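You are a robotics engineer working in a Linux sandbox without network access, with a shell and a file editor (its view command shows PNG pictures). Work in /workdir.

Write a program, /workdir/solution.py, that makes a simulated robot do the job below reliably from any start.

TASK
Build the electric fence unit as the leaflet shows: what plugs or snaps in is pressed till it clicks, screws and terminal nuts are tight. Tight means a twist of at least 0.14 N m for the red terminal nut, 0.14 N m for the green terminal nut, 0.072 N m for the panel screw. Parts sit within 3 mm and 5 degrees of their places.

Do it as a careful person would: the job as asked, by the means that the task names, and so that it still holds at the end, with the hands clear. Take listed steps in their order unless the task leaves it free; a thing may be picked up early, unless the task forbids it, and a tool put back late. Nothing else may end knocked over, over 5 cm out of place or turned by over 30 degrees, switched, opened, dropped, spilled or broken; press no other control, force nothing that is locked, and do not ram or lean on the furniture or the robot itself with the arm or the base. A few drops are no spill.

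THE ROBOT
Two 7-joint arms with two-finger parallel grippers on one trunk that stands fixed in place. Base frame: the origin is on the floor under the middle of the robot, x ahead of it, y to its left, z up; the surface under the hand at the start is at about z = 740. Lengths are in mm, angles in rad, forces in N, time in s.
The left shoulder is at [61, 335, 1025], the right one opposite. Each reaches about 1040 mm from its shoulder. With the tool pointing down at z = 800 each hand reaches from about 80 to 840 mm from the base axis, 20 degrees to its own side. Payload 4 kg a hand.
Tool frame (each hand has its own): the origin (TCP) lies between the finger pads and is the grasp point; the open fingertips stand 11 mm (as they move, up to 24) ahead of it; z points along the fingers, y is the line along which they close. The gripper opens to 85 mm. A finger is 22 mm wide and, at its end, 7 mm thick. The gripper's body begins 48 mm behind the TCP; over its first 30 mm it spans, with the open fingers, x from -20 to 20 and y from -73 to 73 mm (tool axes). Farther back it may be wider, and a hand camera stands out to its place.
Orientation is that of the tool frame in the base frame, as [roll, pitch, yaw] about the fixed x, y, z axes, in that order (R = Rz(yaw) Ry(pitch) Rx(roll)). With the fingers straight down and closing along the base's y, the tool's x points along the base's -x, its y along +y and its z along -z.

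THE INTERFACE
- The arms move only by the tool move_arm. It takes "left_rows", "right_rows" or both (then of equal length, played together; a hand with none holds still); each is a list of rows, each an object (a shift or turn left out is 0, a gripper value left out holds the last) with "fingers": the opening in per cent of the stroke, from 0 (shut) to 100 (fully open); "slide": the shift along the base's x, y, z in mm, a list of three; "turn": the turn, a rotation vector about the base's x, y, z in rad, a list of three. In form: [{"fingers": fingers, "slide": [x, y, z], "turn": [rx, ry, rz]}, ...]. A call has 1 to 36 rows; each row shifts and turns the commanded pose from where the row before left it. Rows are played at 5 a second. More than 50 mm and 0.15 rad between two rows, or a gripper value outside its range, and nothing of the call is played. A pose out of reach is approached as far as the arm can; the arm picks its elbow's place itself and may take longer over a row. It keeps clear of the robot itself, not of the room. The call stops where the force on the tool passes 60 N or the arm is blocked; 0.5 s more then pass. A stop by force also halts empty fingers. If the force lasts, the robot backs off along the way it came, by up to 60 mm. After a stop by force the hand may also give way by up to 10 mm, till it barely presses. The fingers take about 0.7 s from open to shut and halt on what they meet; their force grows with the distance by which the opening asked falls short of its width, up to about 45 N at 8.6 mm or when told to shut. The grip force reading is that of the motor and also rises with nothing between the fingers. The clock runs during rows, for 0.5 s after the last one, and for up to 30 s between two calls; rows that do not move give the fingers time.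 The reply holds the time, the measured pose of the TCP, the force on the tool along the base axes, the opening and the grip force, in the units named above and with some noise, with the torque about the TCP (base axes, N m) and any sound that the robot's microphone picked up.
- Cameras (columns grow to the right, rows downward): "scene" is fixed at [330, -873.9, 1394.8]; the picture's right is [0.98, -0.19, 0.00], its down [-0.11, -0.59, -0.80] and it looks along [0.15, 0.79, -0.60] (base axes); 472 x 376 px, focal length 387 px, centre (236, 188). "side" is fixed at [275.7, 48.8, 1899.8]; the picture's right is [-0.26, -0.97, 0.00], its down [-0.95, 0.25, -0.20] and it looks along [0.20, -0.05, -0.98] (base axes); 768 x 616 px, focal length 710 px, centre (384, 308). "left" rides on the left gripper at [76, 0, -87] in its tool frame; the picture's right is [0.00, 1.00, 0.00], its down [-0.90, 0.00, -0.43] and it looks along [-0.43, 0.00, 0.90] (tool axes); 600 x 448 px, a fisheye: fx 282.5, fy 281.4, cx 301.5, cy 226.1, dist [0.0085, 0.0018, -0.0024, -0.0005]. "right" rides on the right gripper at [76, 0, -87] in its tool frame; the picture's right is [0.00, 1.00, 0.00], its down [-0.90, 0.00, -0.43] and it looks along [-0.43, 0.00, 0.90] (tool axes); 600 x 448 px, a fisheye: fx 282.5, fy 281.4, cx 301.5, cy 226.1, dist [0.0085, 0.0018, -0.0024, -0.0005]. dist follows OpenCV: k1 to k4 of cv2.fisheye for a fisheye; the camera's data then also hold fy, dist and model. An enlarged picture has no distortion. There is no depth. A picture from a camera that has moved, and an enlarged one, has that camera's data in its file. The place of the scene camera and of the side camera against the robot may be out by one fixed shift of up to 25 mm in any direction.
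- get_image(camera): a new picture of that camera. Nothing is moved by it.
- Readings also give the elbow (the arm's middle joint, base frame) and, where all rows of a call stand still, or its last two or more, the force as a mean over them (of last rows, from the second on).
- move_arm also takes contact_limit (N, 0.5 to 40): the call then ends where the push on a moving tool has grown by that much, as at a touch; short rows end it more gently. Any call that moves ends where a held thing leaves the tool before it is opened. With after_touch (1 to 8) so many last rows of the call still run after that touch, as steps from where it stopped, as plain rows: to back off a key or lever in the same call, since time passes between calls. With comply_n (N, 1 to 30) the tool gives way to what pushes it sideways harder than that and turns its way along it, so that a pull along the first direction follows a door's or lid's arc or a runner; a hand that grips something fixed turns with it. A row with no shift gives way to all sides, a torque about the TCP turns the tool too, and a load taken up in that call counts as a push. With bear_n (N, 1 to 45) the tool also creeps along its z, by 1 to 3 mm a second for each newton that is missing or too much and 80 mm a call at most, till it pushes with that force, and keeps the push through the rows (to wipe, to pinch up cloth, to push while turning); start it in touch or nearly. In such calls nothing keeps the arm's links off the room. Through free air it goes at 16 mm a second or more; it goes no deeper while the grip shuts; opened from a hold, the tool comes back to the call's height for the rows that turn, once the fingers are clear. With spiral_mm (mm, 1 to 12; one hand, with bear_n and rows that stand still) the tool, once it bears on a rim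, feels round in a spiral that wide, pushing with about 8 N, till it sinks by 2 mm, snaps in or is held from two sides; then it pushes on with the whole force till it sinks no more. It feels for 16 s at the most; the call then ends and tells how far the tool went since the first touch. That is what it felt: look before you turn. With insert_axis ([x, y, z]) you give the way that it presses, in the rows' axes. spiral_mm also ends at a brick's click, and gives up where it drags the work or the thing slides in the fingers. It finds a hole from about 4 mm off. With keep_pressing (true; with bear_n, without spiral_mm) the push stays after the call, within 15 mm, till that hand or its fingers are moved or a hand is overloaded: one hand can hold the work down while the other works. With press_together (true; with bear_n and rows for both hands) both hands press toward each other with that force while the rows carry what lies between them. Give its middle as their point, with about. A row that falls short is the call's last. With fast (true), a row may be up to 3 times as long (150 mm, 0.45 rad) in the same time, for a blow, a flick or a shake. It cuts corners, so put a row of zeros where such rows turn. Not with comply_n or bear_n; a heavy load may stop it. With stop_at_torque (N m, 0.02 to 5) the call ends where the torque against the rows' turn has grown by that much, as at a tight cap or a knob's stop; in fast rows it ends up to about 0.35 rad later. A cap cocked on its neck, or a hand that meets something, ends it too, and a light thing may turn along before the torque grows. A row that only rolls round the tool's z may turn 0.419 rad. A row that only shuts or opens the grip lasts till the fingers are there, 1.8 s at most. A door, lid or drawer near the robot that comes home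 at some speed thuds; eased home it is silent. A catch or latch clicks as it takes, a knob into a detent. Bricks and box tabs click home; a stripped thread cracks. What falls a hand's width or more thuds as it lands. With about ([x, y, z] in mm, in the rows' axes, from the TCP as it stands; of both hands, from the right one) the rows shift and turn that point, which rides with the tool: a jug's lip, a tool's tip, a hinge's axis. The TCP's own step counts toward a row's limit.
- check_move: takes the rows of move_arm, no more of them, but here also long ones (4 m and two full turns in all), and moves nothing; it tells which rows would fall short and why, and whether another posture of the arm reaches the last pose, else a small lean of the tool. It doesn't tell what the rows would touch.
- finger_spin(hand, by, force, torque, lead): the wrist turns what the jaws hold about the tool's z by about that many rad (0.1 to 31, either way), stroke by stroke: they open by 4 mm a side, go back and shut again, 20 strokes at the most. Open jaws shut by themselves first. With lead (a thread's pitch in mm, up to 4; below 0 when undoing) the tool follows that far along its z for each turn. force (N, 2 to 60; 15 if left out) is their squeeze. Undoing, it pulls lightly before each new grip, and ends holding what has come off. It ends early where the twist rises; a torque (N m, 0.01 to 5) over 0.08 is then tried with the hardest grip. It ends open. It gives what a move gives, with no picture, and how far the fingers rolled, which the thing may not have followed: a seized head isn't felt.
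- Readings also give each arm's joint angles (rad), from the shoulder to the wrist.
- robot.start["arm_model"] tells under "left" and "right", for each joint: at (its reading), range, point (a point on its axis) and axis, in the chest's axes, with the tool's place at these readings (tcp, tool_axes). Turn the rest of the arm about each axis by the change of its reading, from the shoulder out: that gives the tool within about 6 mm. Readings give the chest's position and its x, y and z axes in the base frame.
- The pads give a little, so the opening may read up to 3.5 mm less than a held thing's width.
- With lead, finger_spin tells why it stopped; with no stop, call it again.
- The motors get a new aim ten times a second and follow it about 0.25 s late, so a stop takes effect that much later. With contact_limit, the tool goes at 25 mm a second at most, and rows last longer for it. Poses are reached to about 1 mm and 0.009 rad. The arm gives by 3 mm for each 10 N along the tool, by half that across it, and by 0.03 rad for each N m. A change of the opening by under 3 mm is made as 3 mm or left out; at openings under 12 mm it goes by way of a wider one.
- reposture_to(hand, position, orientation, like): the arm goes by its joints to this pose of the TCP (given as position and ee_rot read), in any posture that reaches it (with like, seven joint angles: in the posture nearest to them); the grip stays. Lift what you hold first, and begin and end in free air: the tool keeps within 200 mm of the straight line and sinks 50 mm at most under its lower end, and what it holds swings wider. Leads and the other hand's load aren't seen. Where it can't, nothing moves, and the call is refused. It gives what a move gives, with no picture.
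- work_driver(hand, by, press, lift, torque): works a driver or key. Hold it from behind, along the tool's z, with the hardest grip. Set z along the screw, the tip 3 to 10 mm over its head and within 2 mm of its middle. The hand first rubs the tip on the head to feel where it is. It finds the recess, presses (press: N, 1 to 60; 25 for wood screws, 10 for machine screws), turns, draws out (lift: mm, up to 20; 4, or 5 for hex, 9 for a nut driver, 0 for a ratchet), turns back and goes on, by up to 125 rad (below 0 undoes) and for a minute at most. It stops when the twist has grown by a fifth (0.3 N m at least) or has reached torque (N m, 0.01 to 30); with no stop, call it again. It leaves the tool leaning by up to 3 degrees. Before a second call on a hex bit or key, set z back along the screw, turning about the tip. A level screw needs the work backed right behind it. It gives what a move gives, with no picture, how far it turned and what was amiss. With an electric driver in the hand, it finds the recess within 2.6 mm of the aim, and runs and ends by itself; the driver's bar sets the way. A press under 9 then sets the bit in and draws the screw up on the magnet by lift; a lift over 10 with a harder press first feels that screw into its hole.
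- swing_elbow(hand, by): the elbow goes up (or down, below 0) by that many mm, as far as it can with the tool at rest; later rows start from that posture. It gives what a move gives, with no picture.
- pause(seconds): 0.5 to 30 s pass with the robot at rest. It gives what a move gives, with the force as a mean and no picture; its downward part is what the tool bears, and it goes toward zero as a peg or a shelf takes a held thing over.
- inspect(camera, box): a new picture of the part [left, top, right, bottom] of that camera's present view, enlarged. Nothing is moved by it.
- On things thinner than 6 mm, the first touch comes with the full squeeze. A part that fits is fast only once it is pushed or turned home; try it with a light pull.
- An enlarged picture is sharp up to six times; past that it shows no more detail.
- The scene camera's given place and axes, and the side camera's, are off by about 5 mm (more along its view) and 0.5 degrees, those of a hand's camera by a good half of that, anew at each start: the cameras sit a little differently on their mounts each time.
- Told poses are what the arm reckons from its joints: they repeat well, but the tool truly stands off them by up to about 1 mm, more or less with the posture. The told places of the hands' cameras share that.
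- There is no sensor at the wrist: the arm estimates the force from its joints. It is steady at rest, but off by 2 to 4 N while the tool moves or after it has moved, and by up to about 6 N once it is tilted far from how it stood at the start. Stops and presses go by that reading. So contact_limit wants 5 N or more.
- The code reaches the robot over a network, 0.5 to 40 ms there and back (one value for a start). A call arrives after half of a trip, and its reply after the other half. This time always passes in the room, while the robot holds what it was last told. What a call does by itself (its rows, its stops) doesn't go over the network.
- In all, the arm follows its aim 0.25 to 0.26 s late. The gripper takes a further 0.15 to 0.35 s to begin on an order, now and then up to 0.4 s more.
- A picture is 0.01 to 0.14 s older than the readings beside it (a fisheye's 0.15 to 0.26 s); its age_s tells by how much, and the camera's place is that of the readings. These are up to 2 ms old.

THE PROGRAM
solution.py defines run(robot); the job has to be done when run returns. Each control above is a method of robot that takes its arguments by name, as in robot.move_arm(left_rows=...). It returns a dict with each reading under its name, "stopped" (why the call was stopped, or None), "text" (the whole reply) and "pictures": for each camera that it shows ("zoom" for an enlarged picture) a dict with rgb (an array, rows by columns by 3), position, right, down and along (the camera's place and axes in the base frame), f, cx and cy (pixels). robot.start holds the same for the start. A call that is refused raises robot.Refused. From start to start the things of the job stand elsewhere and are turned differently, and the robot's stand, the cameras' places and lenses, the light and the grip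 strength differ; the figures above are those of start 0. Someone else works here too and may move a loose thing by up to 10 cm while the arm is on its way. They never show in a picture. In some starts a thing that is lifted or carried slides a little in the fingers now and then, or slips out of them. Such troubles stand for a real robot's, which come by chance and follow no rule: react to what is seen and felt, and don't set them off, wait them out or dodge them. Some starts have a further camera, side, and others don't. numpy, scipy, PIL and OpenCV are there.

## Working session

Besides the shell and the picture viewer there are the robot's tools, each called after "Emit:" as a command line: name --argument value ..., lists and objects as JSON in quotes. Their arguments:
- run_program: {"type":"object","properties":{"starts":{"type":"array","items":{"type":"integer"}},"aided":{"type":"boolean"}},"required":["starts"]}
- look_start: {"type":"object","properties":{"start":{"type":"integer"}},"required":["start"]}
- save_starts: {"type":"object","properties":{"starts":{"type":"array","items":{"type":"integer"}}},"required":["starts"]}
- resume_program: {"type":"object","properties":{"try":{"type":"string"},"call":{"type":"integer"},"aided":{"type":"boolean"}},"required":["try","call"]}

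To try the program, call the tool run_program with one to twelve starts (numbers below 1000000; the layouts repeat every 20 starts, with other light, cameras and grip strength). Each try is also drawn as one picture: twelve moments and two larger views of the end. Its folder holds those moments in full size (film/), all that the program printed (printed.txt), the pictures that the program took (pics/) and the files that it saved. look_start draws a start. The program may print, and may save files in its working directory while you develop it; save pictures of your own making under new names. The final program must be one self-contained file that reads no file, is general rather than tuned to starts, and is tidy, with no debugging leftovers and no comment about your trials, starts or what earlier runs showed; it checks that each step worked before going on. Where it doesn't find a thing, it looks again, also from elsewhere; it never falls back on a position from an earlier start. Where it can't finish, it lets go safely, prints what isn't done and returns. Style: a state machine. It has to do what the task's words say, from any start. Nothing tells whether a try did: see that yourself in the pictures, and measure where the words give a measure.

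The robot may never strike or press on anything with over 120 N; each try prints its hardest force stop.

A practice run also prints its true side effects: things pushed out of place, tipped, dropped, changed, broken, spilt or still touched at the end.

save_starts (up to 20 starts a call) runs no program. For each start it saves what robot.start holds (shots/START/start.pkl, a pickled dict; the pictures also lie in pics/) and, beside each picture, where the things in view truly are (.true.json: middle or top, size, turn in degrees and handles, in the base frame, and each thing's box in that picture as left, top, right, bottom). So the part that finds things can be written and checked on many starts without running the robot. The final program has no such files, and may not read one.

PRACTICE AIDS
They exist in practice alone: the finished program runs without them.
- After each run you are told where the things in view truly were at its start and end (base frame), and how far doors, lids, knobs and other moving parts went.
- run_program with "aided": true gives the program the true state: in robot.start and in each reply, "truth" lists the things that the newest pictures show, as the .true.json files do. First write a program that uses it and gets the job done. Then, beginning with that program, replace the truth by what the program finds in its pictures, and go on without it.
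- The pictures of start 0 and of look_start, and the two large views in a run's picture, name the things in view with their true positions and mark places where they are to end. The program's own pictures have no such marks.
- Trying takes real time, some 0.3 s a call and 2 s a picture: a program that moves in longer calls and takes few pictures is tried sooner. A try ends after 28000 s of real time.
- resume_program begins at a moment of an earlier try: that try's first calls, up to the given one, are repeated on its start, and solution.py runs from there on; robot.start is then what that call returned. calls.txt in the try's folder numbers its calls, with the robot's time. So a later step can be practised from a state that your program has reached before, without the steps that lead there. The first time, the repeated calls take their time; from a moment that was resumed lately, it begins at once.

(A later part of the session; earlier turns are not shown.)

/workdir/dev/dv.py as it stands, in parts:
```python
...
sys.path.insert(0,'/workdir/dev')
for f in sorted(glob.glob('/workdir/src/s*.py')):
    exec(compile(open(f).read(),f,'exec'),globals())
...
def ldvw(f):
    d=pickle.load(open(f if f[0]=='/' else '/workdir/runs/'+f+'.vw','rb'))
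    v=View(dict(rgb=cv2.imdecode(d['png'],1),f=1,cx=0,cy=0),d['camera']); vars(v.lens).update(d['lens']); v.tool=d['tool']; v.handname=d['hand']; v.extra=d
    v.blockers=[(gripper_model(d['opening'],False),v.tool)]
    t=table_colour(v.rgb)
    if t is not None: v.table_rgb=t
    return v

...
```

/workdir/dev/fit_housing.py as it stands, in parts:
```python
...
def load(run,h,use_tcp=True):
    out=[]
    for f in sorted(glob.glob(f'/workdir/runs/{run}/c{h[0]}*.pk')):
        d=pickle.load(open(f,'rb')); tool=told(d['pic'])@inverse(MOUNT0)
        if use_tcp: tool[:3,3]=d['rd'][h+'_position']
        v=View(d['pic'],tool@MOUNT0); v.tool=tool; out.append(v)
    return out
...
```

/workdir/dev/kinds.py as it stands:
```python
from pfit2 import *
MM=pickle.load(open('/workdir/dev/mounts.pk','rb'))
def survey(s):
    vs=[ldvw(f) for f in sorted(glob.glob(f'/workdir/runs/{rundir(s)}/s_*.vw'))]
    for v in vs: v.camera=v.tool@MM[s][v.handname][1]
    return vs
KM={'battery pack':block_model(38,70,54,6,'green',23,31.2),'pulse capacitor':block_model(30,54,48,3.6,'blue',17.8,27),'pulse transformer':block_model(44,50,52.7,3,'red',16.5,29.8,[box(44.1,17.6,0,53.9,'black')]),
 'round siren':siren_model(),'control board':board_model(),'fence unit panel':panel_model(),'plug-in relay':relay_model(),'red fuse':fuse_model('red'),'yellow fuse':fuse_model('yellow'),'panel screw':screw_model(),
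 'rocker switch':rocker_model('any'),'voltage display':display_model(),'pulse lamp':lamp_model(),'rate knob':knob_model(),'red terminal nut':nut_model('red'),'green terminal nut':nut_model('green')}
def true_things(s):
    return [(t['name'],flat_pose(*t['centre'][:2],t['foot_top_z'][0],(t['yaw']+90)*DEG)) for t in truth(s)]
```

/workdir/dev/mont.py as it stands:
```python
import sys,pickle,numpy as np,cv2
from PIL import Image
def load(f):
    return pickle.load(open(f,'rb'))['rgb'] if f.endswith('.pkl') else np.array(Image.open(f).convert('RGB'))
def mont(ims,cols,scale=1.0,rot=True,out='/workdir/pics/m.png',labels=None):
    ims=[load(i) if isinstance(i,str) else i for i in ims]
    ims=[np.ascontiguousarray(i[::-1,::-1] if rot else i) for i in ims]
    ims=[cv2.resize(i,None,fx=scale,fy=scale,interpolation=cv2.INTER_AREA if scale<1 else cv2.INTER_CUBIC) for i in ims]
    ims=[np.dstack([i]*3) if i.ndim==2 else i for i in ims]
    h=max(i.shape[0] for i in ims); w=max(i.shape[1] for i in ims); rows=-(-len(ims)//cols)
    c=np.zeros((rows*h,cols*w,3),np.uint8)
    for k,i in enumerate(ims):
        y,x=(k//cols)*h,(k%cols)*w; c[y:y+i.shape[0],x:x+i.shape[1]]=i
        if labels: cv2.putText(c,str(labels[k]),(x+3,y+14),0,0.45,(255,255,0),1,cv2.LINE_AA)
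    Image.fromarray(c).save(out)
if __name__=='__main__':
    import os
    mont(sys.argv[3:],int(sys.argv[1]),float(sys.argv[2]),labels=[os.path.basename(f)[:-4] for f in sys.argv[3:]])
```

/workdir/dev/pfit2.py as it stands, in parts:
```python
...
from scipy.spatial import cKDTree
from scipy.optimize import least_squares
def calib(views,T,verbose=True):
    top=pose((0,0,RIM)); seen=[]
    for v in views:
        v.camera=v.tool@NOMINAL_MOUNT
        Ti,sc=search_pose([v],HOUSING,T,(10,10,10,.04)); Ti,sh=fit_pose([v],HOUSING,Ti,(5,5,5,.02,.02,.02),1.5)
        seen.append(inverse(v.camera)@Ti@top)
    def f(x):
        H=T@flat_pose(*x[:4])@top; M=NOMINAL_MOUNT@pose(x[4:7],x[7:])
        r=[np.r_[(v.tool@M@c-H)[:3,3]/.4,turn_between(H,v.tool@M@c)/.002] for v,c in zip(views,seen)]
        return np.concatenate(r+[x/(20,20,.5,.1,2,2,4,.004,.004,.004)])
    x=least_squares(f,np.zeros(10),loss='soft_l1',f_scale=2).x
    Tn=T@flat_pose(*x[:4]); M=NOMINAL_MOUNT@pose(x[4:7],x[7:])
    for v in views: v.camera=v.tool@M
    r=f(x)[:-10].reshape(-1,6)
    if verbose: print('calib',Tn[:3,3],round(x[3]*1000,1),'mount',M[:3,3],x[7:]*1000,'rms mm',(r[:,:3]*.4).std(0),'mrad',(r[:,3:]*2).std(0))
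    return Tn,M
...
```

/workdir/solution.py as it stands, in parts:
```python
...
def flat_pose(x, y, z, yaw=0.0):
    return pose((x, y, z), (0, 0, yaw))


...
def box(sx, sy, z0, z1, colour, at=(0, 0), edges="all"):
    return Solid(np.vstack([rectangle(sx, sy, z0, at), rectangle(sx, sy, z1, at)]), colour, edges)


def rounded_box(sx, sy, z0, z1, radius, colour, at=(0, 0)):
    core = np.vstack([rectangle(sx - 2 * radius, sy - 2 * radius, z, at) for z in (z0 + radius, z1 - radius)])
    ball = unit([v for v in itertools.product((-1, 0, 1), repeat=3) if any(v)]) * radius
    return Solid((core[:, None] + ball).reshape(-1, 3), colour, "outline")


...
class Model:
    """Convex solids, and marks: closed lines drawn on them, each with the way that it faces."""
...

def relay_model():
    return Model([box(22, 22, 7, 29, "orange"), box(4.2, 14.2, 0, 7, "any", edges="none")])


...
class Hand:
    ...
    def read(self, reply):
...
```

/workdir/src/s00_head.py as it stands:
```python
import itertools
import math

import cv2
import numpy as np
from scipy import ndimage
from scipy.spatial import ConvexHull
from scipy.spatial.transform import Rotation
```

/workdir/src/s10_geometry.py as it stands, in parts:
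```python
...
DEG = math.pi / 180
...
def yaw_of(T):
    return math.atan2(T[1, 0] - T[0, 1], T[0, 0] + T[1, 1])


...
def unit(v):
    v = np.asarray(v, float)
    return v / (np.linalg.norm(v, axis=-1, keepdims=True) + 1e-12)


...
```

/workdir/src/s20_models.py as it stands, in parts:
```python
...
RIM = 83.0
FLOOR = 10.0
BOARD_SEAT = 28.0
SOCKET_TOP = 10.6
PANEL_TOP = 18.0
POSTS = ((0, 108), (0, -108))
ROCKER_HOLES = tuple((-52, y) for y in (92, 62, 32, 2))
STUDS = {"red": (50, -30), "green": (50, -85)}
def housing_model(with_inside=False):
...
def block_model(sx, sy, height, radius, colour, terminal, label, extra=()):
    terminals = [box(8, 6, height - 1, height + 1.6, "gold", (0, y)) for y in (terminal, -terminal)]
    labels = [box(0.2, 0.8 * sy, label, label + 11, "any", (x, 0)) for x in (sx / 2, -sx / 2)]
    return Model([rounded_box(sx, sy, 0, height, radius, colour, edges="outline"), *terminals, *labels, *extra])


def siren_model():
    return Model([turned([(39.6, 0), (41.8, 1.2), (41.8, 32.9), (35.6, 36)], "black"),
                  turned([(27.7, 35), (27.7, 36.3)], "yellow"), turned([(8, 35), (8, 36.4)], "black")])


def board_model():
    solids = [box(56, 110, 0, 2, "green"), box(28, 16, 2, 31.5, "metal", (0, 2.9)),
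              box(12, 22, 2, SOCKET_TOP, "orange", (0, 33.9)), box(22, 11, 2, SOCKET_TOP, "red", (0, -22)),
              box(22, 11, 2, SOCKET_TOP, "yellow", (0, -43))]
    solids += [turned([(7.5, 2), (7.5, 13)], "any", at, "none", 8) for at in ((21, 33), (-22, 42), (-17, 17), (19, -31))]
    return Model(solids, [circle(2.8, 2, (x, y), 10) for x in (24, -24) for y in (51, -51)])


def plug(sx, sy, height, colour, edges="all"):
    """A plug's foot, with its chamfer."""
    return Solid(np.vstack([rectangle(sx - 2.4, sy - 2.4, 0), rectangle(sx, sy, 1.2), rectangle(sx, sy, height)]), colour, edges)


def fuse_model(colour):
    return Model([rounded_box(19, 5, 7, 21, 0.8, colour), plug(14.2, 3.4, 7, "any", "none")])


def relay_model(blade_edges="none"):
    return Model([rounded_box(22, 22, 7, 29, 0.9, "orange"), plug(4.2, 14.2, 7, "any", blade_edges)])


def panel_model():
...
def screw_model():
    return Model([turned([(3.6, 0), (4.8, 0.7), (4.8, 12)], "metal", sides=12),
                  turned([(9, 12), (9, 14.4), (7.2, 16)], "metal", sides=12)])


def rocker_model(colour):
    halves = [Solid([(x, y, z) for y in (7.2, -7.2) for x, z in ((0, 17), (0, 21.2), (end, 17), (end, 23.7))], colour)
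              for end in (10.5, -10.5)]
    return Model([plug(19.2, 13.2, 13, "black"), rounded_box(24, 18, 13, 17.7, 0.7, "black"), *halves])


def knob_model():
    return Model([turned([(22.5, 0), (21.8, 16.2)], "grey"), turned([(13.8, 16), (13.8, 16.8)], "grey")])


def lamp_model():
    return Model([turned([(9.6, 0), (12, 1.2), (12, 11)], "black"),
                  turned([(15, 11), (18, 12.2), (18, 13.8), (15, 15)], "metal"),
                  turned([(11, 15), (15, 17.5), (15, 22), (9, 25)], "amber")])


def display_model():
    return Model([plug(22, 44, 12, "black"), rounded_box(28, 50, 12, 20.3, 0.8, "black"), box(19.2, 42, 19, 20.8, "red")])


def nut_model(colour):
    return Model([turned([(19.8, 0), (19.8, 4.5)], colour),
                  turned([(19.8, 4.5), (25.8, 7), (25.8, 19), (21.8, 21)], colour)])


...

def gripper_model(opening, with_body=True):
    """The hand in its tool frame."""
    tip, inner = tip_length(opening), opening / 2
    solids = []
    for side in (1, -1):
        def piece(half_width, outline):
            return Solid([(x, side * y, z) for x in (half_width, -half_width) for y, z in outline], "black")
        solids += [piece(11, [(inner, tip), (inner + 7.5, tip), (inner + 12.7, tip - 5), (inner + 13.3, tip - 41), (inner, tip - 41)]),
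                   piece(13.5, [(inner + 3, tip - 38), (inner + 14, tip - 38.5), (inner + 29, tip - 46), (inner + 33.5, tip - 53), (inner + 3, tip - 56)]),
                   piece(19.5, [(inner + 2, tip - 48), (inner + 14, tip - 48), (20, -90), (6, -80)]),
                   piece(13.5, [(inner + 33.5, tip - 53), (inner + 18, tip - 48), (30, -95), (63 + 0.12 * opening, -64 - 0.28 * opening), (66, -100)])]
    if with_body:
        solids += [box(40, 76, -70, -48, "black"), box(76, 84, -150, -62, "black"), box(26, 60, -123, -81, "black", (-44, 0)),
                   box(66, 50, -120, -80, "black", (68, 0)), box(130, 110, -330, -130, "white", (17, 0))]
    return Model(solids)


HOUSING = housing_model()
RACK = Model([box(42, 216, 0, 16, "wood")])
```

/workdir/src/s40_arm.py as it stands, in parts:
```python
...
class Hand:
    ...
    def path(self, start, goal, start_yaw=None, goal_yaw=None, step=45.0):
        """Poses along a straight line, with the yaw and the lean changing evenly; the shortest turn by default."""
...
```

View /workdir/start0/pics/000_side.png

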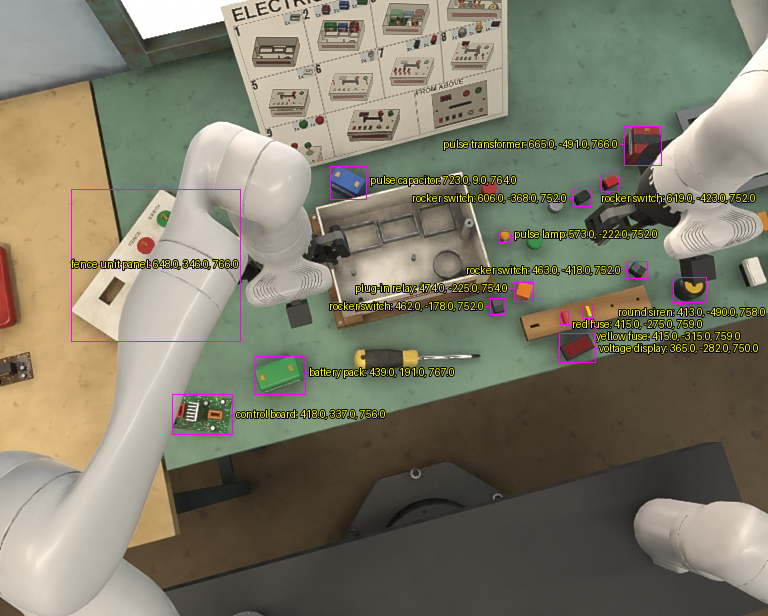

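```bash
cd /workdir && for f in x2 x5 x6 y1; do echo "#### $f"; cat dev/$f.py; done; cat runs/021_start21/calls.txt | head -30; cat runs/021_start21/printed.txt | head -30
```

```text
#### x2
H=flat_pose(590,-50,740)
def fit(h,n,m,held,seat,above=95):
    S=H@seat; T=S@inverse(held)
    h.slide(shifted(h.aim,(0,0,T[2,3]+above+20-h.position[2])),step=30); go(h,shifted(T,(0,0,above)),rest=2)
    held=in_hand(h,n,m,held)
    v=h.look(None,[(gripper_model(h.opening,True),h.pose),(m,h.pose@held)][1:]+[(gripper_model(h.opening,False),h.pose)]); H2,q=fit_pose([v],HOUSING,H,(2,2,.5,0,0,.01),3); save(v,n+'_c',[(HOUSING,H2)])
    print('  housing',H2[:3,3],round(yaw_of(H2)/DEG,2),round(q,2))
    T=H2@seat@inverse(held); print('  goal',T[:3,3]-(0,0,740))
    h.slide(shifted(T,(0,0,25)),step=15,rest=1); say(h,'over'); h.slide(shifted(T,(0,0,-5)),step=4,contact_limit=6); say(h,'touch')
    return T
def press(h,f,rows=8,**k):
    h.play([],rest=rows,bear_n=f,**k); say(h,f'bear {f}')
def leave(h,w):
    h.grip(w); h.slide(shifted(h.aim,(0,0,130)),step=30)
def run(robot):
    L,R=setup(robot)
    go(L,tool_pose((400,450,1050)))
    m=block_model(43.5,50,51.6,2.7,'wine',17,[box(44.4,18,0,53,'black')])
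    held=pick(R,'trafo',m,flat_pose(665,-491,740,74*DEG),-math.pi/2,44.4,35); fit(R,'trafo',m,held,flat_pose(40,-72,FLOOR))
    print(R.reply['text']); press(R,10); print(R.reply['text']); press(R,28); print(R.reply['text']); leave(R,52)
    m=block_model(30,54,47,3.3,'blue',18)
    held=pick(R,'cap',m,flat_pose(723,9,740,-43*DEG),math.pi/2,30,33,open_by=8); fit(R,'cap',m,held,flat_pose(40,-5,FLOOR,math.pi))
    press(R,10); press(R,28); leave(R,38)
    m=siren_model()
    held=pick(R,'siren',m,flat_pose(413,-490,740,0),0,42,25,sp=(4,4,.5,0,0,0)); fit(R,'siren',m,held,flat_pose(-41.5,-68,FLOOR,-30*DEG))
    print(R.reply['text']); R.grip(47); say(R,'open'); R.slide(shifted(R.aim,(0,0,30)),step=15); R.grip(0)
    T=tool_pose(carry(H,(-41.5,-68,FLOOR+36+tip_length(0))),-30*DEG); R.slide(shifted(T,(0,0,15)),step=15); R.slide(shifted(T,(0,0,-5)),step=4,contact_limit=6); say(R,'touch'); press(R,10); press(R,28)
    R.slide(shifted(R.aim,(0,0,140))); go(R,tool_pose((400,-450,1050)))
    m=block_model(38,70,53,4.3,'green',24.2)
    held=pick(L,'bat',m,flat_pose(439,191,740,5*DEG),math.pi/2,38,35); fit(L,'bat',m,held,flat_pose(40,64.5,FLOOR))
    press(L,10); press(L,28); leave(L,46)
    m=board_model()
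    held=pick(L,'board',m,flat_pose(419,337,740,159*DEG),math.pi/2,28,19,at=(0,2.8)); fit(L,'board',m,held,flat_pose(-40,34.5,BOARD_SEAT))
    press(L,10); press(L,28); leave(L,36)
    go(L,tool_pose((600,-20,900),0),opening=85,rest=3); v=L.look(corners(HOUSING,H)); save(v,'end',[(m,H@flat_pose(-40,34.5,BOARD_SEAT))])
#### x5
def run(robot):
    L,R=setup(robot)
    go(L,tool_pose((400,450,1050)))
    m=block_model(43.5,50,51.6,2.7,'wine',17,[box(44.4,18,0,53,'black')])
    held=pick(R,'trafo',m,flat_pose(665,-491,740,74*DEG),-math.pi/2,44.4,35); fit(R,'trafo',m,held,flat_pose(40.5,-72,FLOOR),f=10); leave(R,52)
    m=siren_model()
    held=pick(R,'siren',m,flat_pose(413,-490,740,0),0,42,27,sp=(4,4,.5,0,0,0)); fit(R,'siren',m,held,flat_pose(-40,-68,FLOOR,-30*DEG),f=10); leave(R,47)
    go(R,tool_pose((400,-450,1050)))
    m=block_model(38,70,53,4.3,'green',24.2)
    held=pick(L,'bat',m,flat_pose(439,191,740,5*DEG),math.pi/2,38,35); fit(L,'bat',m,held,flat_pose(40.5,66,FLOOR),f=10); leave(L,46)
    bm=board_model(); B=H@flat_pose(-40,35,BOARD_SEAT)
    held=pick(L,'board',bm,flat_pose(419,337,740,159*DEG),math.pi/2,28,19,at=(0,2.8)); fit(L,'board',bm,held,flat_pose(-40,35,BOARD_SEAT),depth=5,f=10); leave(L,36)
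    go(L,tool_pose((600,-20,900),0),opening=85,rest=3); v=L.look(corners(HOUSING,H)); save(v,'end1',[(bm,B)])
    go(L,tool_pose((400,450,1050)))
    m=fuse_model('red')
    held=pick(R,'rf',m,flat_pose(415,-275,749,0),-math.pi/2,19,12); fit(R,'rf',m,held,flat_pose(0,-22,SOCKET_TOP-7),(bm,B),depth=7,above=60); leave(R,25)
    held=pick(R,'yf',m,flat_pose(415,-315,749,0),-math.pi/2,19,12); fit(R,'yf',m,held,flat_pose(0,-43,SOCKET_TOP-7),(bm,B),depth=7,above=60); leave(R,25)
    m=relay_model()
    held=pick(R,'relay',m,flat_pose(474,-225,740,56*DEG),-math.pi/2,22,17); fit(R,'relay',m,held,flat_pose(0,33.8,SOCKET_TOP-7),(bm,B),depth=7,above=60); leave(R,28)
    go(R,tool_pose((600,-20,900),0),opening=85,rest=3); v=R.look(corners(HOUSING,H)); save(v,'end2',[(bm,B)])
    go(R,tool_pose((400,-450,1050)))
    m=panel_model()
    held=pick(L,'panel',m,flat_pose(648,346.5,740,43*DEG),math.pi/2,14.7,36,sp=(4,4,.5,0,0,.03)); fit(L,'panel',m,held,flat_pose(0,0,RIM+3-PANEL_TOP),depth=17,above=70,f=15); leave(L,30)
    go(L,tool_pose((600,-20,960),0),opening=85,rest=3); v=L.look(corners(HOUSING,H)); save(v,'end3',[(m,H@flat_pose(0,0,RIM+3-PANEL_TOP))])
    go(L,tool_pose((400,450,1050)))
#### x6
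def ramp(h):
    for f in (9,13,17,21,25,29):
        press(h,f,4)
        if 'heard' in h.reply: break
def run(robot):
    L,R=setup(robot)
    pm=panel_model(); P=H@flat_pose(0,0,68); Z=PANEL_TOP; rd=(4,4,.5,0,0,0)
    m=screw_model()
    held=pick(R,'screw',m,flat_pose(513,-205,740,0),0,8.8,12,sp=rd); T=fit(R,'screw',m,held,flat_pose(0,-108,Z-12),(pm,P),depth=12,above=40,f=0,spiral=0); snap(R,'screw_d',own(R,20,28))
    R.play([],rest=4,bear_n=8,spiral_mm=2); say(R,'spiral'); snap(R,'screw_e',own(R,20,28))
    for k in range(2):
        R.read(robot.finger_spin(hand='right',by=25,force=20,torque=0.1,lead=0.8)); say(R,'spin'); print(R.reply['text'][-500:]); R.aim=R.pose.copy(); snap(R,'screw_f%d'%k,own(R,20,28))
    leave(R,20)
    m=rocker_model('black')
    held=pick(R,'rocker',m,flat_pose(462,-178,740,0),-math.pi/2,24,14); fit(R,'rocker',m,held,flat_pose(-52,2,Z-13),(pm,P),above=40,f=0,spiral=0); ramp(R); leave(R,30)
    m=knob_model()
    held=pick(R,'knob',m,flat_pose(604.5,-324,740,0),0,22,6,sp=rd); fit(R,'knob',m,held,flat_pose(-52,-46,Z+3),(pm,P),above=40,f=0,spiral=0); ramp(R); leave(R,28)
    m=lamp_model()
    held=pick(R,'lamp',m,flat_pose(573,-222,740,0),-math.pi/2,14.5,16,sp=rd); fit(R,'lamp',m,held,flat_pose(-52,-94,Z-11),(pm,P),depth=11,above=40,f=0,spiral=0); ramp(R); leave(R,22)
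    m=nut_model('green')
    held=pick(R,'nut',m,flat_pose(553.5,-270,740,0),0,25.6,9,sp=rd); fit(R,'nut',m,held,flat_pose(50,-85,Z+2),(pm,P),depth=18,above=40,f=0,spiral=0); snap(R,'nut_d',own(R,25,28))
    R.play([],rest=4,bear_n=8,spiral_mm=2); say(R,'spiral')
    for k in range(2):
        R.read(robot.finger_spin(hand='right',by=25,force=20,torque=0.2,lead=1.0)); say(R,'spin'); R.aim=R.pose.copy(); snap(R,'nut_f%d'%k,own(R,25,28))
    leave(R,40)
    go(R,tool_pose((600,-20,960),0),opening=85,rest=3); v=R.look(corners(HOUSING,H)); save(v,'end3',[(pm,P)])
#### y1
def run(robot):
    L,R=Hand(robot,'left'),Hand(robot,'right')
    t=[t for t in robot.start['truth'] if t['name'].endswith('fuse')][0]
    H=np.array([t['centre'][0]+175,t['centre'][1]+(225 if t['name'][0]=='r' else 265),740.])
    park=lambda h: tool_pose((300,h.side*540,1060),h.bearing((300,h.side*540))+math.pi)
    for h in (L,R): keep(h.look(),'start_'+h.name)
    go(L,park(L))
    for h in (R,L):
        k=0
        for dx,dy in ([(-140,-430),(30,-430),(200,-430),(200,-240),(30,-240),(-140,-240),(-150,-30),(150,-30)] if h is R else [(-140,420),(50,420),(50,220),(-140,220),(-150,60),(150,100)]):
            go(h,h.viewpoint(H+(dx,dy,0),370),rest=2); keep(h.look(box=CLEAR_VIEW),f's_{h.name}{k}'); k+=1
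            if (dx,dy) in((150,-30),(150,100)): keep(h.look(),f'leaf_{h.name}')
        for k,(tw,ln,d) in enumerate([(0,(0,0,0),290),(h.side*1.3,(0,0,0),290),(-h.side*1.3,(0,-.1,0),270),(-h.side*2.7,(0,-.3,0),250)]):
            go(h,h.viewpoint(H+(0,0,83),d,tw,ln),rest=3); keep(h.look(carry(flat_pose(*H),rectangle(200,270,83))),f'c_{h.name}{k}')
        go(h,park(h))
1 0.1 s get_image
2 0.1 s get_image
3 0.2 s get_image
4 0.3 s get_image
5 6.6 s move_arm
6 12.4 s move_arm
7 12.4 s inspect
8 14.2 s move_arm
9 14.2 s inspect
10 15.8 s move_arm
11 15.9 s inspect
12 17.6 s move_arm
13 17.7 s inspect
14 19.2 s move_arm
15 19.3 s inspect
16 21.1 s move_arm
17 21.1 s inspect
18 23.1 s move_arm
19 23.2 s inspect
20 25.3 s move_arm
21 25.4 s inspect
22 25.4 s get_image
23 27.2 s move_arm
24 27.2 s inspect
25 30.4 s move_arm
26 30.4 s inspect
27 35.6 s move_arm
28 35.7 s inspect
29 39.0 s move_arm
30 39.1 s inspect
```

```bash
cd /workdir && cat > /tmp/a.py <<'E'
import sys; sys.path.insert(0,'/workdir/dev')
from dv import *
for s in range(20,31):
    H,P,parts=pickle.load(open(f'/workdir/dev/found{s}.pk','rb'))
    print(s,H[:2,3].round(),'panel',(P-H)[:2,3].round(),round(yaw_of(P)/DEG),' '.join(f'{n[:5]}({(T-H)[0,3]:.0f},{(T-H)[1,3]:.0f})' for n,T in parts if n[:3] in ('tra','cap','bat','boa','sir','rel','scr')))
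E
python3 /tmp/a.py; python3 - <<'E'
import pickle
d=pickle.load(open('/workdir/shots/3/start.pkl','rb'))
print({k:(type(v).__name__) for k,v in d.items()})
print(d['arm_model']['right'])
E
```

```text
20 [591. -49.] panel [ 56. 394.] 43 trans(74,-442) batte(-152,240) capac(132,58) relay(-116,-176) screw(2,-421) siren(-178,-441) screw(-78,-156) board(-174,386)
21 [640. 101.] panel [ 86. 314.] 91 batte(-140,162) relay(16,-358) trans(-181,-441) capac(194,-282) screw(-97,-172) screw(-136,-128) siren(100,-176) board(-135,281)
22 [640.  48.] panel [ 16. 284.] 1 batte(-141,244) capac(25,-288) trans(175,-263) relay(183,-169) siren(192,-469) screw(-216,-97) screw(-110,86) board(-164,415)
23 [540. -50.] panel [ 66. 368.] 106 trans(66,-418) relay(-119,-236) capac(134,70) screw(-239,-168) siren(-33,-399) screw(-56,-344) batte(-40,189) board(-132,287)
24 [591. 100.] panel [ 51. 286.] 0 relay(-208,-450) capac(11,-204) batte(-175,285) siren(217,-224) trans(110,-271) screw(-57,-194) screw(11,-477) board(-199,442)
25 [542.   0.] panel [ 58. 377.] -115 batte(-5,184) capac(177,-309) trans(-123,-453) relay(74,-172) siren(3,-234) screw(24,-172) screw(-191,-468) board(-168,294)
26 [692.  49.] panel [ 33. 288.] 1 trans(-75,-321) capac(111,-355) relay(38,-352) siren(-118,-478) batte(-172,191) screw(30,-168) screw(126,-423) board(-142,314)
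27 [541. 150.] panel [ 64. 286.] 180 batte(-156,199) capac(109,-186) trans(46,-436) screw(-2,-193) siren(147,-462) screw(-51,-417) relay(-227,-50)
28 [691. 101.] panel [ 11. 279.] -168 batte(-188,220) capac(-144,-434) trans(-30,-305) relay(104,-236) siren(95,-381) screw(101,-160) screw(-61,-414) board(-176,399)
29 [639. 100.] panel [ 40. 303.] 5 capac(52,-251) batte(-138,214) screw(-228,-296) relay(-75,-405) siren(205,-441) trans(104,-344) screw(-22,-187) board(-150,370)
30 [691. -50.] panel [131. 391.] -158 batte(-72,224) capac(2,-470) trans(87,-258) siren(-84,-449) relay(-155,171) screw(-65,-293) screw(-221,-126) board(-117,381)
{'stopped': 'NoneType', 'text': 'str', 'time': 'float', 'left_position': 'list', 'left_ee_rot': 'list', 'left_force': 'list', 'left_moment': 'list', 'left_grip_width': 'float', 'left_grasp_force': 'float', 'left_joint angles': 'list', 'left_elbow': 'list', 'right_position': 'list', 'right_ee_rot': 'list', 'right_force': 'list', 'right_moment': 'list', 'right_grip_width': 'float', 'right_grasp_force': 'float', 'right_joint angles': 'list', 'right_elbow': 'list', 'chest position': 'list', 'chest axes': 'list', 'pictures': 'dict', 'arm_model': 'dict'}
{'at': [0.67213, 0.56426, 1.37096, 1.65318, -0.56217, 1.39312, -2.36771], 'range': [[-3.05433, 3.05433], [-2.19911, 2.19911], [-3.05433, 3.05433], [0.03491, 2.53073], [-3.05433, 3.05433], [-2.04204, 2.04204], [-3.05433, 3.05433]], 'point': [[60.0, -330.0, -128.4], [63.3, -334.2, 0.0], [155.4, -269.1, 177.8], [246.7, -194.8, 352.2], [396.9, -333.8, 312.3], [471.7, -406.6, 293.7], [472.1, -406.5, 126.3]], 'axis': [[0.0, 0.0, 1.0], [-0.6227, 0.7825, 0.0], [-0.4185, -0.333, -0.845], [0.5244, 0.6711, -0.5241], [-0.7046, 0.6876, 0.1754], [0.6985, 0.7156, 0.0008], [-0.0016, 0.0005, 1.0]], 'slides': [False,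 False, False, False, False, False, False], 'tcp': [472.3, -406.6, -15.8], 'tool_axes': [[-1.0, -0.0006, -0.0016], [-0.0006, 1.0, -0.0005], [0.0016, -0.0005, -1.0]]}
```

```bash
cd /workdir && cat dev/mont.py | head -30; cat > /tmp/a.py <<'E'
import sys; sys.path.insert(0,'/workdir/dev')
from kinds import *
ims=[]
for k in range(5):
    v=ldvw(f'022_start20/relay{k}'); v.camera=v.tool@MM[20]['right'][1]
    c=v.extra['c']; e=v.eye-c; print(k,np.linalg.norm(e).round(),np.degrees(np.arccos(unit(e)[2])).round(),v.rgb.shape)
    ims.append(cv2.resize((255*(v.rgb/255.)**.7).astype(np.uint8),(300,300)))
cv2.imwrite('/workdir/pics/m.png',np.hstack(ims)[...,::-1])
E
python3 /tmp/a.py
```

```text
import sys,pickle,numpy as np,cv2
from PIL import Image
def load(f):
    return pickle.load(open(f,'rb'))['rgb'] if f.endswith('.pkl') else np.array(Image.open(f).convert('RGB'))
def mont(ims,cols,scale=1.0,rot=True,out='/workdir/pics/m.png',labels=None):
    ims=[load(i) if isinstance(i,str) else i for i in ims]
    ims=[np.ascontiguousarray(i[::-1,::-1] if rot else i) for i in ims]
    ims=[cv2.resize(i,None,fx=scale,fy=scale,interpolation=cv2.INTER_AREA if scale<1 else cv2.INTER_CUBIC) for i in ims]
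    ims=[np.dstack([i]*3) if i.ndim==2 else i for i in ims]
    h=max(i.shape[0] for i in ims); w=max(i.shape[1] for i in ims); rows=-(-len(ims)//cols)
    c=np.zeros((rows*h,cols*w,3),np.uint8)
    for k,i in enumerate(ims):
        y,x=(k//cols)*h,(k%cols)*w; c[y:y+i.shape[0],x:x+i.shape[1]]=i
        if labels: cv2.putText(c,str(labels[k]),(x+3,y+14),0,0.45,(255,255,0),1,cv2.LINE_AA)
    Image.fromarray(c).save(out)
if __name__=='__main__':
    import os
    mont(sys.argv[3:],int(sys.argv[1]),float(sys.argv[2]),labels=[os.path.basename(f)[:-4] for f in sys.argv[3:]])
0 163.0 2.0 (600, 600, 3)
1 226.0 53.0 (600, 600, 3)
2 227.0 53.0 (600, 600, 3)
3 227.0 53.0 (600, 600, 3)
4 227.0 53.0 (600, 600, 3)
```

View /workdir/pics/m.png

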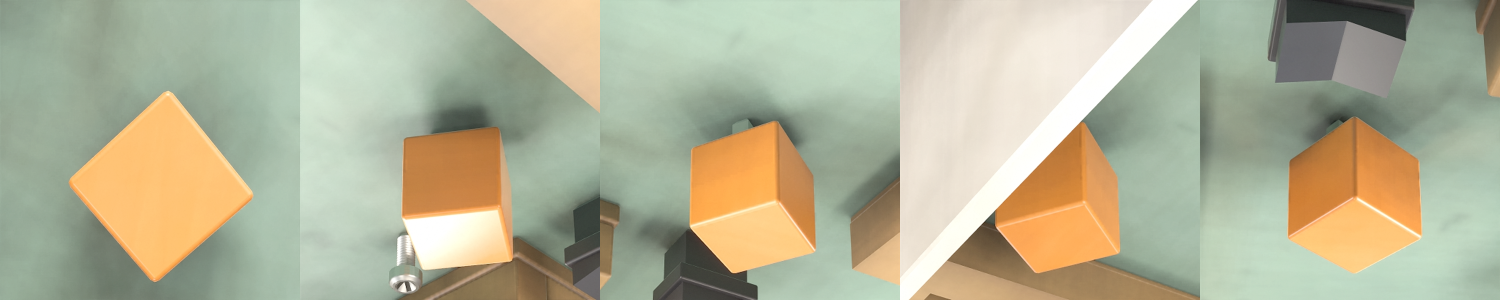

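```bash
cd /workdir && cat > src/s25_kit.py <<'E'
class Grip:
    """A way to hold a part: the heading of the closing line, the width between the pads, the point
    that they must cover, and how far past that point the fingertips may reach, the best first."""

    def __init__(self, heading, width, height, depths, y=0.0):
        self.heading, self.width, self.depths = heading, width, depths
        self.point = (0.0, y, height)


class Kind:
    """A kind of part. `symmetry` is how often it is the same in a full turn; 0 for a round one."""

    def __init__(self, name, model, symmetry, grips=()):
        self.name, self.model, self.symmetry, self.grips = name, model, symmetry, grips
        self.colours = sorted({solid.colour for solid in model.solids} - {"any"})
        self.size = model.high - model.low
        self.turns = [flat_pose(0, 0, 0, yaw) for yaw in np.linspace(0, 2 * math.pi, symmetry or 24, endpoint=False)]


X, Y = 0.0, math.pi / 2
HOUSING = Kind("housing", housing_model(), 1)
TRANSFORMER = Kind("transformer", block_model(44, 50, 52.7, 3, "red", 16.5, 29.8, [box(44.1, 17.6, 0, 53.9, "black")]), 2,
                   [Grip(X, 44, 42, (7, 4)), Grip(Y, 50, 42, (7, 4))])
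CAPACITOR = Kind("capacitor", block_model(30, 54, 48, 3.6, "blue", 17.8, 27), 2,
                 [Grip(X, 30, 38, (6, 3)), Grip(Y, 54, 38, (6, 3))])
BATTERY = Kind("battery", block_model(38, 70, 54, 6, "green", 23, 31.2), 2,
               [Grip(X, 38, 41, (7, 4)), Grip(Y, 70, 41, (7, 4))])
BOARD = Kind("board", board_model(), 1, [Grip(X, 28, 24, (7, 4), 2.9)])
SIREN = Kind("siren", siren_model(), 0, [Grip(X, 41.8, 30, (6, 3, 1.5))])
RELAY = Kind("relay", relay_model(), 2, [Grip(X, 22, 22, (7, 3)), Grip(Y, 22, 22, (7, 3))])
RED_FUSE = Kind("red fuse", fuse_model("red"), 2, [Grip(X, 19, 16, (5, 2.5))])
YELLOW_FUSE = Kind("yellow fuse", fuse_model("yellow"), 2, [Grip(X, 19, 16, (5, 2.5))])
PANEL = Kind("panel", panel_model(), 1, [Grip(X, 16, 47, (12,))])
SCREW = Kind("screw", screw_model(), 0, [Grip(X, 9, 13.2, (2.7,))])
ROCKER_GRIPS = [Grip(X, 24, 16.5, (2.5, 1.5, 0.5)), Grip(Y, 18, 16.5, (2.5, 1.5, 0.5))]
RED_ROCKER = Kind("red rocker", rocker_model("red"), 2, ROCKER_GRIPS)
BLACK_ROCKER = Kind("black rocker", rocker_model("black"), 2, ROCKER_GRIPS)
KNOB = Kind("knob", knob_model(), 0, [Grip(X, 22.2, 11, (6, 3))])
LAMP = Kind("lamp", lamp_model(), 0, [Grip(X, 15, 20, (4, 2))])
DISPLAY = Kind("display", display_model(), 2, [Grip(X, 28, 17, (4, 2.5, 1)), Grip(Y, 50, 17, (4, 2.5, 1))])
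RED_NUT = Kind("red nut", nut_model("red"), 0, [Grip(X, 25.8, 14, (6, 3))])
GREEN_NUT = Kind("green nut", nut_model("green"), 0, [Grip(X, 25.8, 14, (6, 3))])


class Thread:
    """A thread's pitch, its length from the first touch to tight, and the twist to tighten it to."""

    def __init__(self, pitch, length, torque):
        self.pitch, self.length, self.torque = pitch, length, torque


class Step:
    """A part and its seat on its parent. `entry` is how far over the seat it may first touch,
    `hover` how far over it the part is lined up. It rests there, snaps in, or has a thread."""

    def __init__(self, kind, parent, seat, entry, hover, snaps=False, thread=None):
        self.kind, self.parent, self.seat = kind, parent, flat_pose(*seat)
        self.entry, self.hover, self.snaps, self.thread = entry, hover, snaps, thread


SOCKET = SOCKET_TOP - 7
STEPS = (
    Step(TRANSFORMER, HOUSING, (40.5, -72, FLOOR), 13, 85),
    Step(CAPACITOR, HOUSING, (40.5, -4, FLOOR), 13, 85),
    Step(BATTERY, HOUSING, (40.5, 66, FLOOR), 13, 85),
    Step(BOARD, HOUSING, (-40, 35, BOARD_SEAT), 6, 67),
    Step(SIREN, HOUSING, (-40, -68, FLOOR), 13, 85),
    Step(RELAY, BOARD, (0, 33.9, SOCKET), 7, 35, snaps=True),
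    Step(RED_FUSE, BOARD, (0, -22, SOCKET), 7, 35, snaps=True),
    Step(YELLOW_FUSE, BOARD, (0, -43, SOCKET), 7, 35, snaps=True),
    Step(PANEL, HOUSING, (0, 0, RIM + 3 - PANEL_TOP), 15, 30),
    *(Step(SCREW, PANEL, (*at, PANEL_TOP - 12), 7, 25, thread=Thread(0.8, 5.2, 0.12)) for at in POSTS),
    *(Step(BLACK_ROCKER if k else RED_ROCKER, PANEL, (*at, PANEL_TOP - 13), 13, 30, snaps=True)
      for k, at in enumerate(ROCKER_HOLES)),
    Step(KNOB, PANEL, (-52, -46, PANEL_TOP + 2.5), 18, 33, snaps=True),
    Step(LAMP, PANEL, (-52, -94, PANEL_TOP - 11), 11, 28, snaps=True),
    Step(DISPLAY, PANEL, (52, 62, PANEL_TOP - 12), 12, 30, snaps=True),
    Step(RED_NUT, PANEL, (*STUDS["red"], PANEL_TOP + 5.3), 9, 25, thread=Thread(1.0, 5.7, 0.3)),
    Step(GREEN_NUT, PANEL, (*STUDS["green"], PANEL_TOP + 5.3), 9, 25, thread=Thread(1.0, 5.7, 0.3)),
)
E
python3 - <<'E'
import re
p='/workdir/src/s20_models.py'; s=open(p).read()
s=s.replace('''HOUSING = housing_model()
RACK =''','''EMPTY_HOUSING = housing_model(with_inside=True)
RELAY_BLADE = Model([plug(4.2, 14.2, 7, "any")])
RACK =''')
s=s.replace('''def relay_model(blade_edges="none"):
    return Model([rounded_box(22, 22, 7, 29, 0.9, "orange"), plug(4.2, 14.2, 7, "any", blade_edges)])''','''def relay_model():
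    return Model([rounded_box(22, 22, 7, 29, 0.9, "orange"), plug(4.2, 14.2, 7, "any", "none")])''')
s=s.replace('plug(14.2, 3.4, 7, "any", "none")])','plug(14.2, 3.4, 7, "any")])')
s=s.replace('(18, 13.8), (15, 15)], "metal")','(18, 13.8), (15, 15)], "any")')
s=s.replace('def gripper_model(opening, with_body=True):','@functools.lru_cache(None)\ndef gripper_model(opening, with_body=True):')
open(p,'w').write(s)
p='/workdir/src/s00_head.py'; s=open(p).read()
s=s.replace('import itertools','import functools\nimport itertools').replace('from scipy import ndimage\n','from scipy.optimize import least_squares\n')
open(p,'w').write(s)
E
cat > dev/build.py <<'E'
"""build.py [-d] [tails]: -d enables the '#D ' lines and adds dev/dbg.py"""
import sys,glob,re
args=sys.argv[1:]; dbg='-d' in args; args=[a for a in args if a!='-d']
mods=sorted(glob.glob('/workdir/src/s*.py'))
src='\n\n'.join(open(f).read().strip('\n')+'\n' for f in mods)
src=re.sub(r'(?m)^( *)#D ',r'\1',src) if dbg else re.sub(r'(?m)^ *#D .*\n','',src)
for t in (['dbg'] if dbg else [])+args: src+='\n\n'+open(f'/workdir/dev/{t}.py').read()
open('/workdir/solution.py','w').write(src); compile(src,'solution.py','exec'); print(len(src.splitlines()),'lines')
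E
sed -i 's/HOUSING,T/HOUSING.model,T/g; s/HOUSING,Ti/HOUSING.model,Ti/g' dev/pfit2.py; grep -n HOUSING dev/pfit2.py; python3 -c "
import sys; sys.path.insert(0,'dev')
from dv import *"
```

```text
8:        Ti,sc=search_pose([v],HOUSING.model,T,(10,10,10,.04)); Ti,sh=fit_pose([v],HOUSING.model,Ti,(5,5,5,.02,.02,.02),1.5)
```

```bash
cd /workdir && cat > solution.py <<'E'
def run(robot):
    def show(r): print({k:v for k,v in r.items() if k!='pictures' and not k.startswith(('left','chest')) and k!='text'}); print('   TEXT',r['text'][:400].replace('\n',' | '))
    show(robot.check_move(right_rows=[{'slide':[100,0,-100]},{'slide':[0,0,-50],'turn':[0,0,1.0]}]))
    show(robot.check_move(right_rows=[{'slide':[100,0,-100]},{'slide':[600,0,-50]},{'slide':[-600,0,50]}]))
    show(robot.check_move(right_rows=[{'turn':[0,0,1.5]}]*4))
    try: show(robot.move_arm(right_rows=[{'slide':[0,0,0]}]*2,bear_n=5,insert_axis=[0.5,0,-0.86]))
    except robot.Refused as e: print('refused',e)
    try: show(robot.finger_spin(hand='right',by=1,lead=0.02,torque=0.1))
    except robot.Refused as e: print('refused',e)
E
```

```text
(no output)
```

Emit:
run_program --starts '[0]'

```text
start 0: the program ran to its end; ended at 4 s after 5 calls; force stops 0; side effects: none; picture: runs/023_start0/film.png
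truly, at the start (base frame, mm): battery pack middle [439.0, 191.0, 767.0], turned 95.0 degrees; pulse capacitor middle [723.0, 9.0, 764.0], turned 47.0 degrees; pulse transformer middle [665.0, -491.0, 766.0], turned -16.0 degrees; round siren middle [413.0, -490.0, 758.0], turned -80.0 degrees; control board middle [418.0, 337.0, 756.0], turned 69.0 degrees; fence unit panel middle [648.0, 346.0, 766.0], turned -47.0 degrees; plug-in relay middle [474.0, -225.0, 754.0], turned -34.0 degrees; red fuse middle [415.0, -275.0, 759.0], turned -90.0 degrees; yellow fuse middle [415.0, -315.0, 759.0], turned -90.0 degrees; panel screw middle [594.0, -470.0, 748.0], turned -163.0 degrees; rocker switch middle [619.0, -423.0, 752.0], turned 12.0 degrees; rocker switch middle [606.0, -368.0, 752.0], turned -163.0 degrees; rocker switch middle [462.0, -178.0, 752.0], turned -90.0 degrees; rocker switch middle [463.0, -418.0, 752.0], turned 128.0 degrees; voltage display middle [365.0, -282.0, 750.0], turned 102.0 degrees; pulse lamp middle [573.0, -222.0, 752.0], turned 73.0 degrees
truly, at the end (base frame, mm): battery pack middle [439.0, 191.0, 767.0], turned 95.0 degrees; pulse capacitor middle [723.0, 9.0, 764.0], turned 47.0 degrees; pulse transformer middle [665.0, -491.0, 766.0], turned -16.0 degrees; round siren middle [413.0, -490.0, 758.0], turned -80.0 degrees; control board middle [418.0, 337.0, 756.0], turned 69.0 degrees; fence unit panel middle [648.0, 346.0, 766.0], turned -47.0 degrees; plug-in relay middle [474.0, -225.0, 754.0], turned -34.0 degrees; red fuse middle [415.0, -275.0, 759.0], turned -90.0 degrees; yellow fuse middle [415.0, -315.0, 759.0], turned -90.0 degrees; panel screw middle [594.0, -470.0, 748.0], turned -163.0 degrees; rocker switch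 middle [619.0, -423.0, 752.0], turned 12.0 degrees; rocker switch middle [606.0, -368.0, 752.0], turned -163.0 degrees; rocker switch middle [462.0, -178.0, 752.0], turned -90.0 degrees; rocker switch middle [463.0, -418.0, 752.0], turned 128.0 degrees; voltage display middle [365.0, -282.0, 750.0], turned 102.0 degrees; pulse lamp middle [573.0, -222.0, 752.0], turned 73.0 degrees
t': 'row 2, 3 (row 2: joint 4, 7 at its end (1 is at the shoulder); short by 411.0 mm and 0.0 rad; another posture of the arm reaches the last pose)'}
   TEXT right hand would fall short: row 2, 3 (row 2: joint 4, 7 at its end (1 is at the shoulder); short by 411.0 mm and 0.0 rad; another posture of the arm reaches the last pose)
{'stopped': None, 'right hand would fall short': 'row 1, 2, 3 (row 1: joint 6, 7 at its end (1 is at the shoulder); short by 1.0 mm and 0.436 rad; another posture of the arm reaches the last pose)'}
   TEXT right hand would fall short: row 1, 2, 3 (row 1: joint 6, 7 at its end (1 is at the shoulder); short by 1.0 mm and 0.436 rad; another posture of the arm reaches the last pose)
{'stopped': None, 'time': 1.0, 'right_position': [458.9, -293.8, 1089.7], 'right_ee_rot': [3.14, 0.002, 3.142], 'right_force': [-0.9, -0.3, -1.0], 'right_mean force': [-0.35, -0.35, -0.75], 'right_moment': [0.04, 0.0, 0.07], 'right_grip_width': 85.2, 'right_grasp_force': 0.0, 'right_joint angles': [-0.754, 0.541, -1.415, 1.45, 0.534, 1.592, 2.519], 'right_elbow': [206.9, -482.9, 1389.0], "right joints allow a turn about the tool's z of": [6.109, -1.047]}
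   TEXT time: 1.0 | left_position: [531.4, 114.7, 1013.0] | left_ee_rot: [-3.141, 0.0, -3.14] | left_force: [0.0, 0.0, 0.0] | left_mean force: [-0.03, 0.03, 0.0] | left_moment: [-0.01, -0.01, 0.0] | left_grip_width: 85.2 | left_grasp_force: 0.1 | left_joint angles: [0.129, 0.585, -0.539, 1.244, 0.293, 1.389, 2.492] | left_elbow: [288.0, 307.0, 1377.9] | right_position: [458.9, -293.8, 1089.7] | right_ee_rot: [3.14, 0.002, 3.14
{'stopped': 'the jaws are shut, and hold nothing', 'time': 4.2, 'right_position': [458.9, -293.8, 1089.6], 'right_ee_rot': [3.14, 0.002, 3.142], 'right_force': [-1.0, -0.2, -1.0], 'right_mean force': [-0.95, -0.3, -0.99], 'right_moment': [0.07, -0.02, 0.07], 'right_grip_width': 0.0, 'right_grasp_force': 36.5, 'right_joint angles': [-0.754, 0.541, -1.415, 1.45, 0.534, 1.592, 2.519], 'right_elbow': [206.9, -482.9, 1389.0], 'fingers rolled': 0.0, 'strokes': 0}
   TEXT time: 4.2 | left_position: [531.4, 114.7, 1013.0] | left_ee_rot: [-3.141, 0.0, -3.14] | left_force: [0.0, 0.0, 0.0] | left_mean force: [-0.03, 0.0, 0.02] | left_moment: [0.0, 0.0, 0.0] | left_grip_width: 85.2 | left_grasp_force: 0.1 | left_joint angles: [0.129, 0.585, -0.539, 1.244, 0.293, 1.389, 2.492] | left_elbow: [288.0, 307.0, 1377.9] | right_position: [458.9, -293.8, 1089.6] | right_ee_rot: [3.14, 0.002, 3.142] | r
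```

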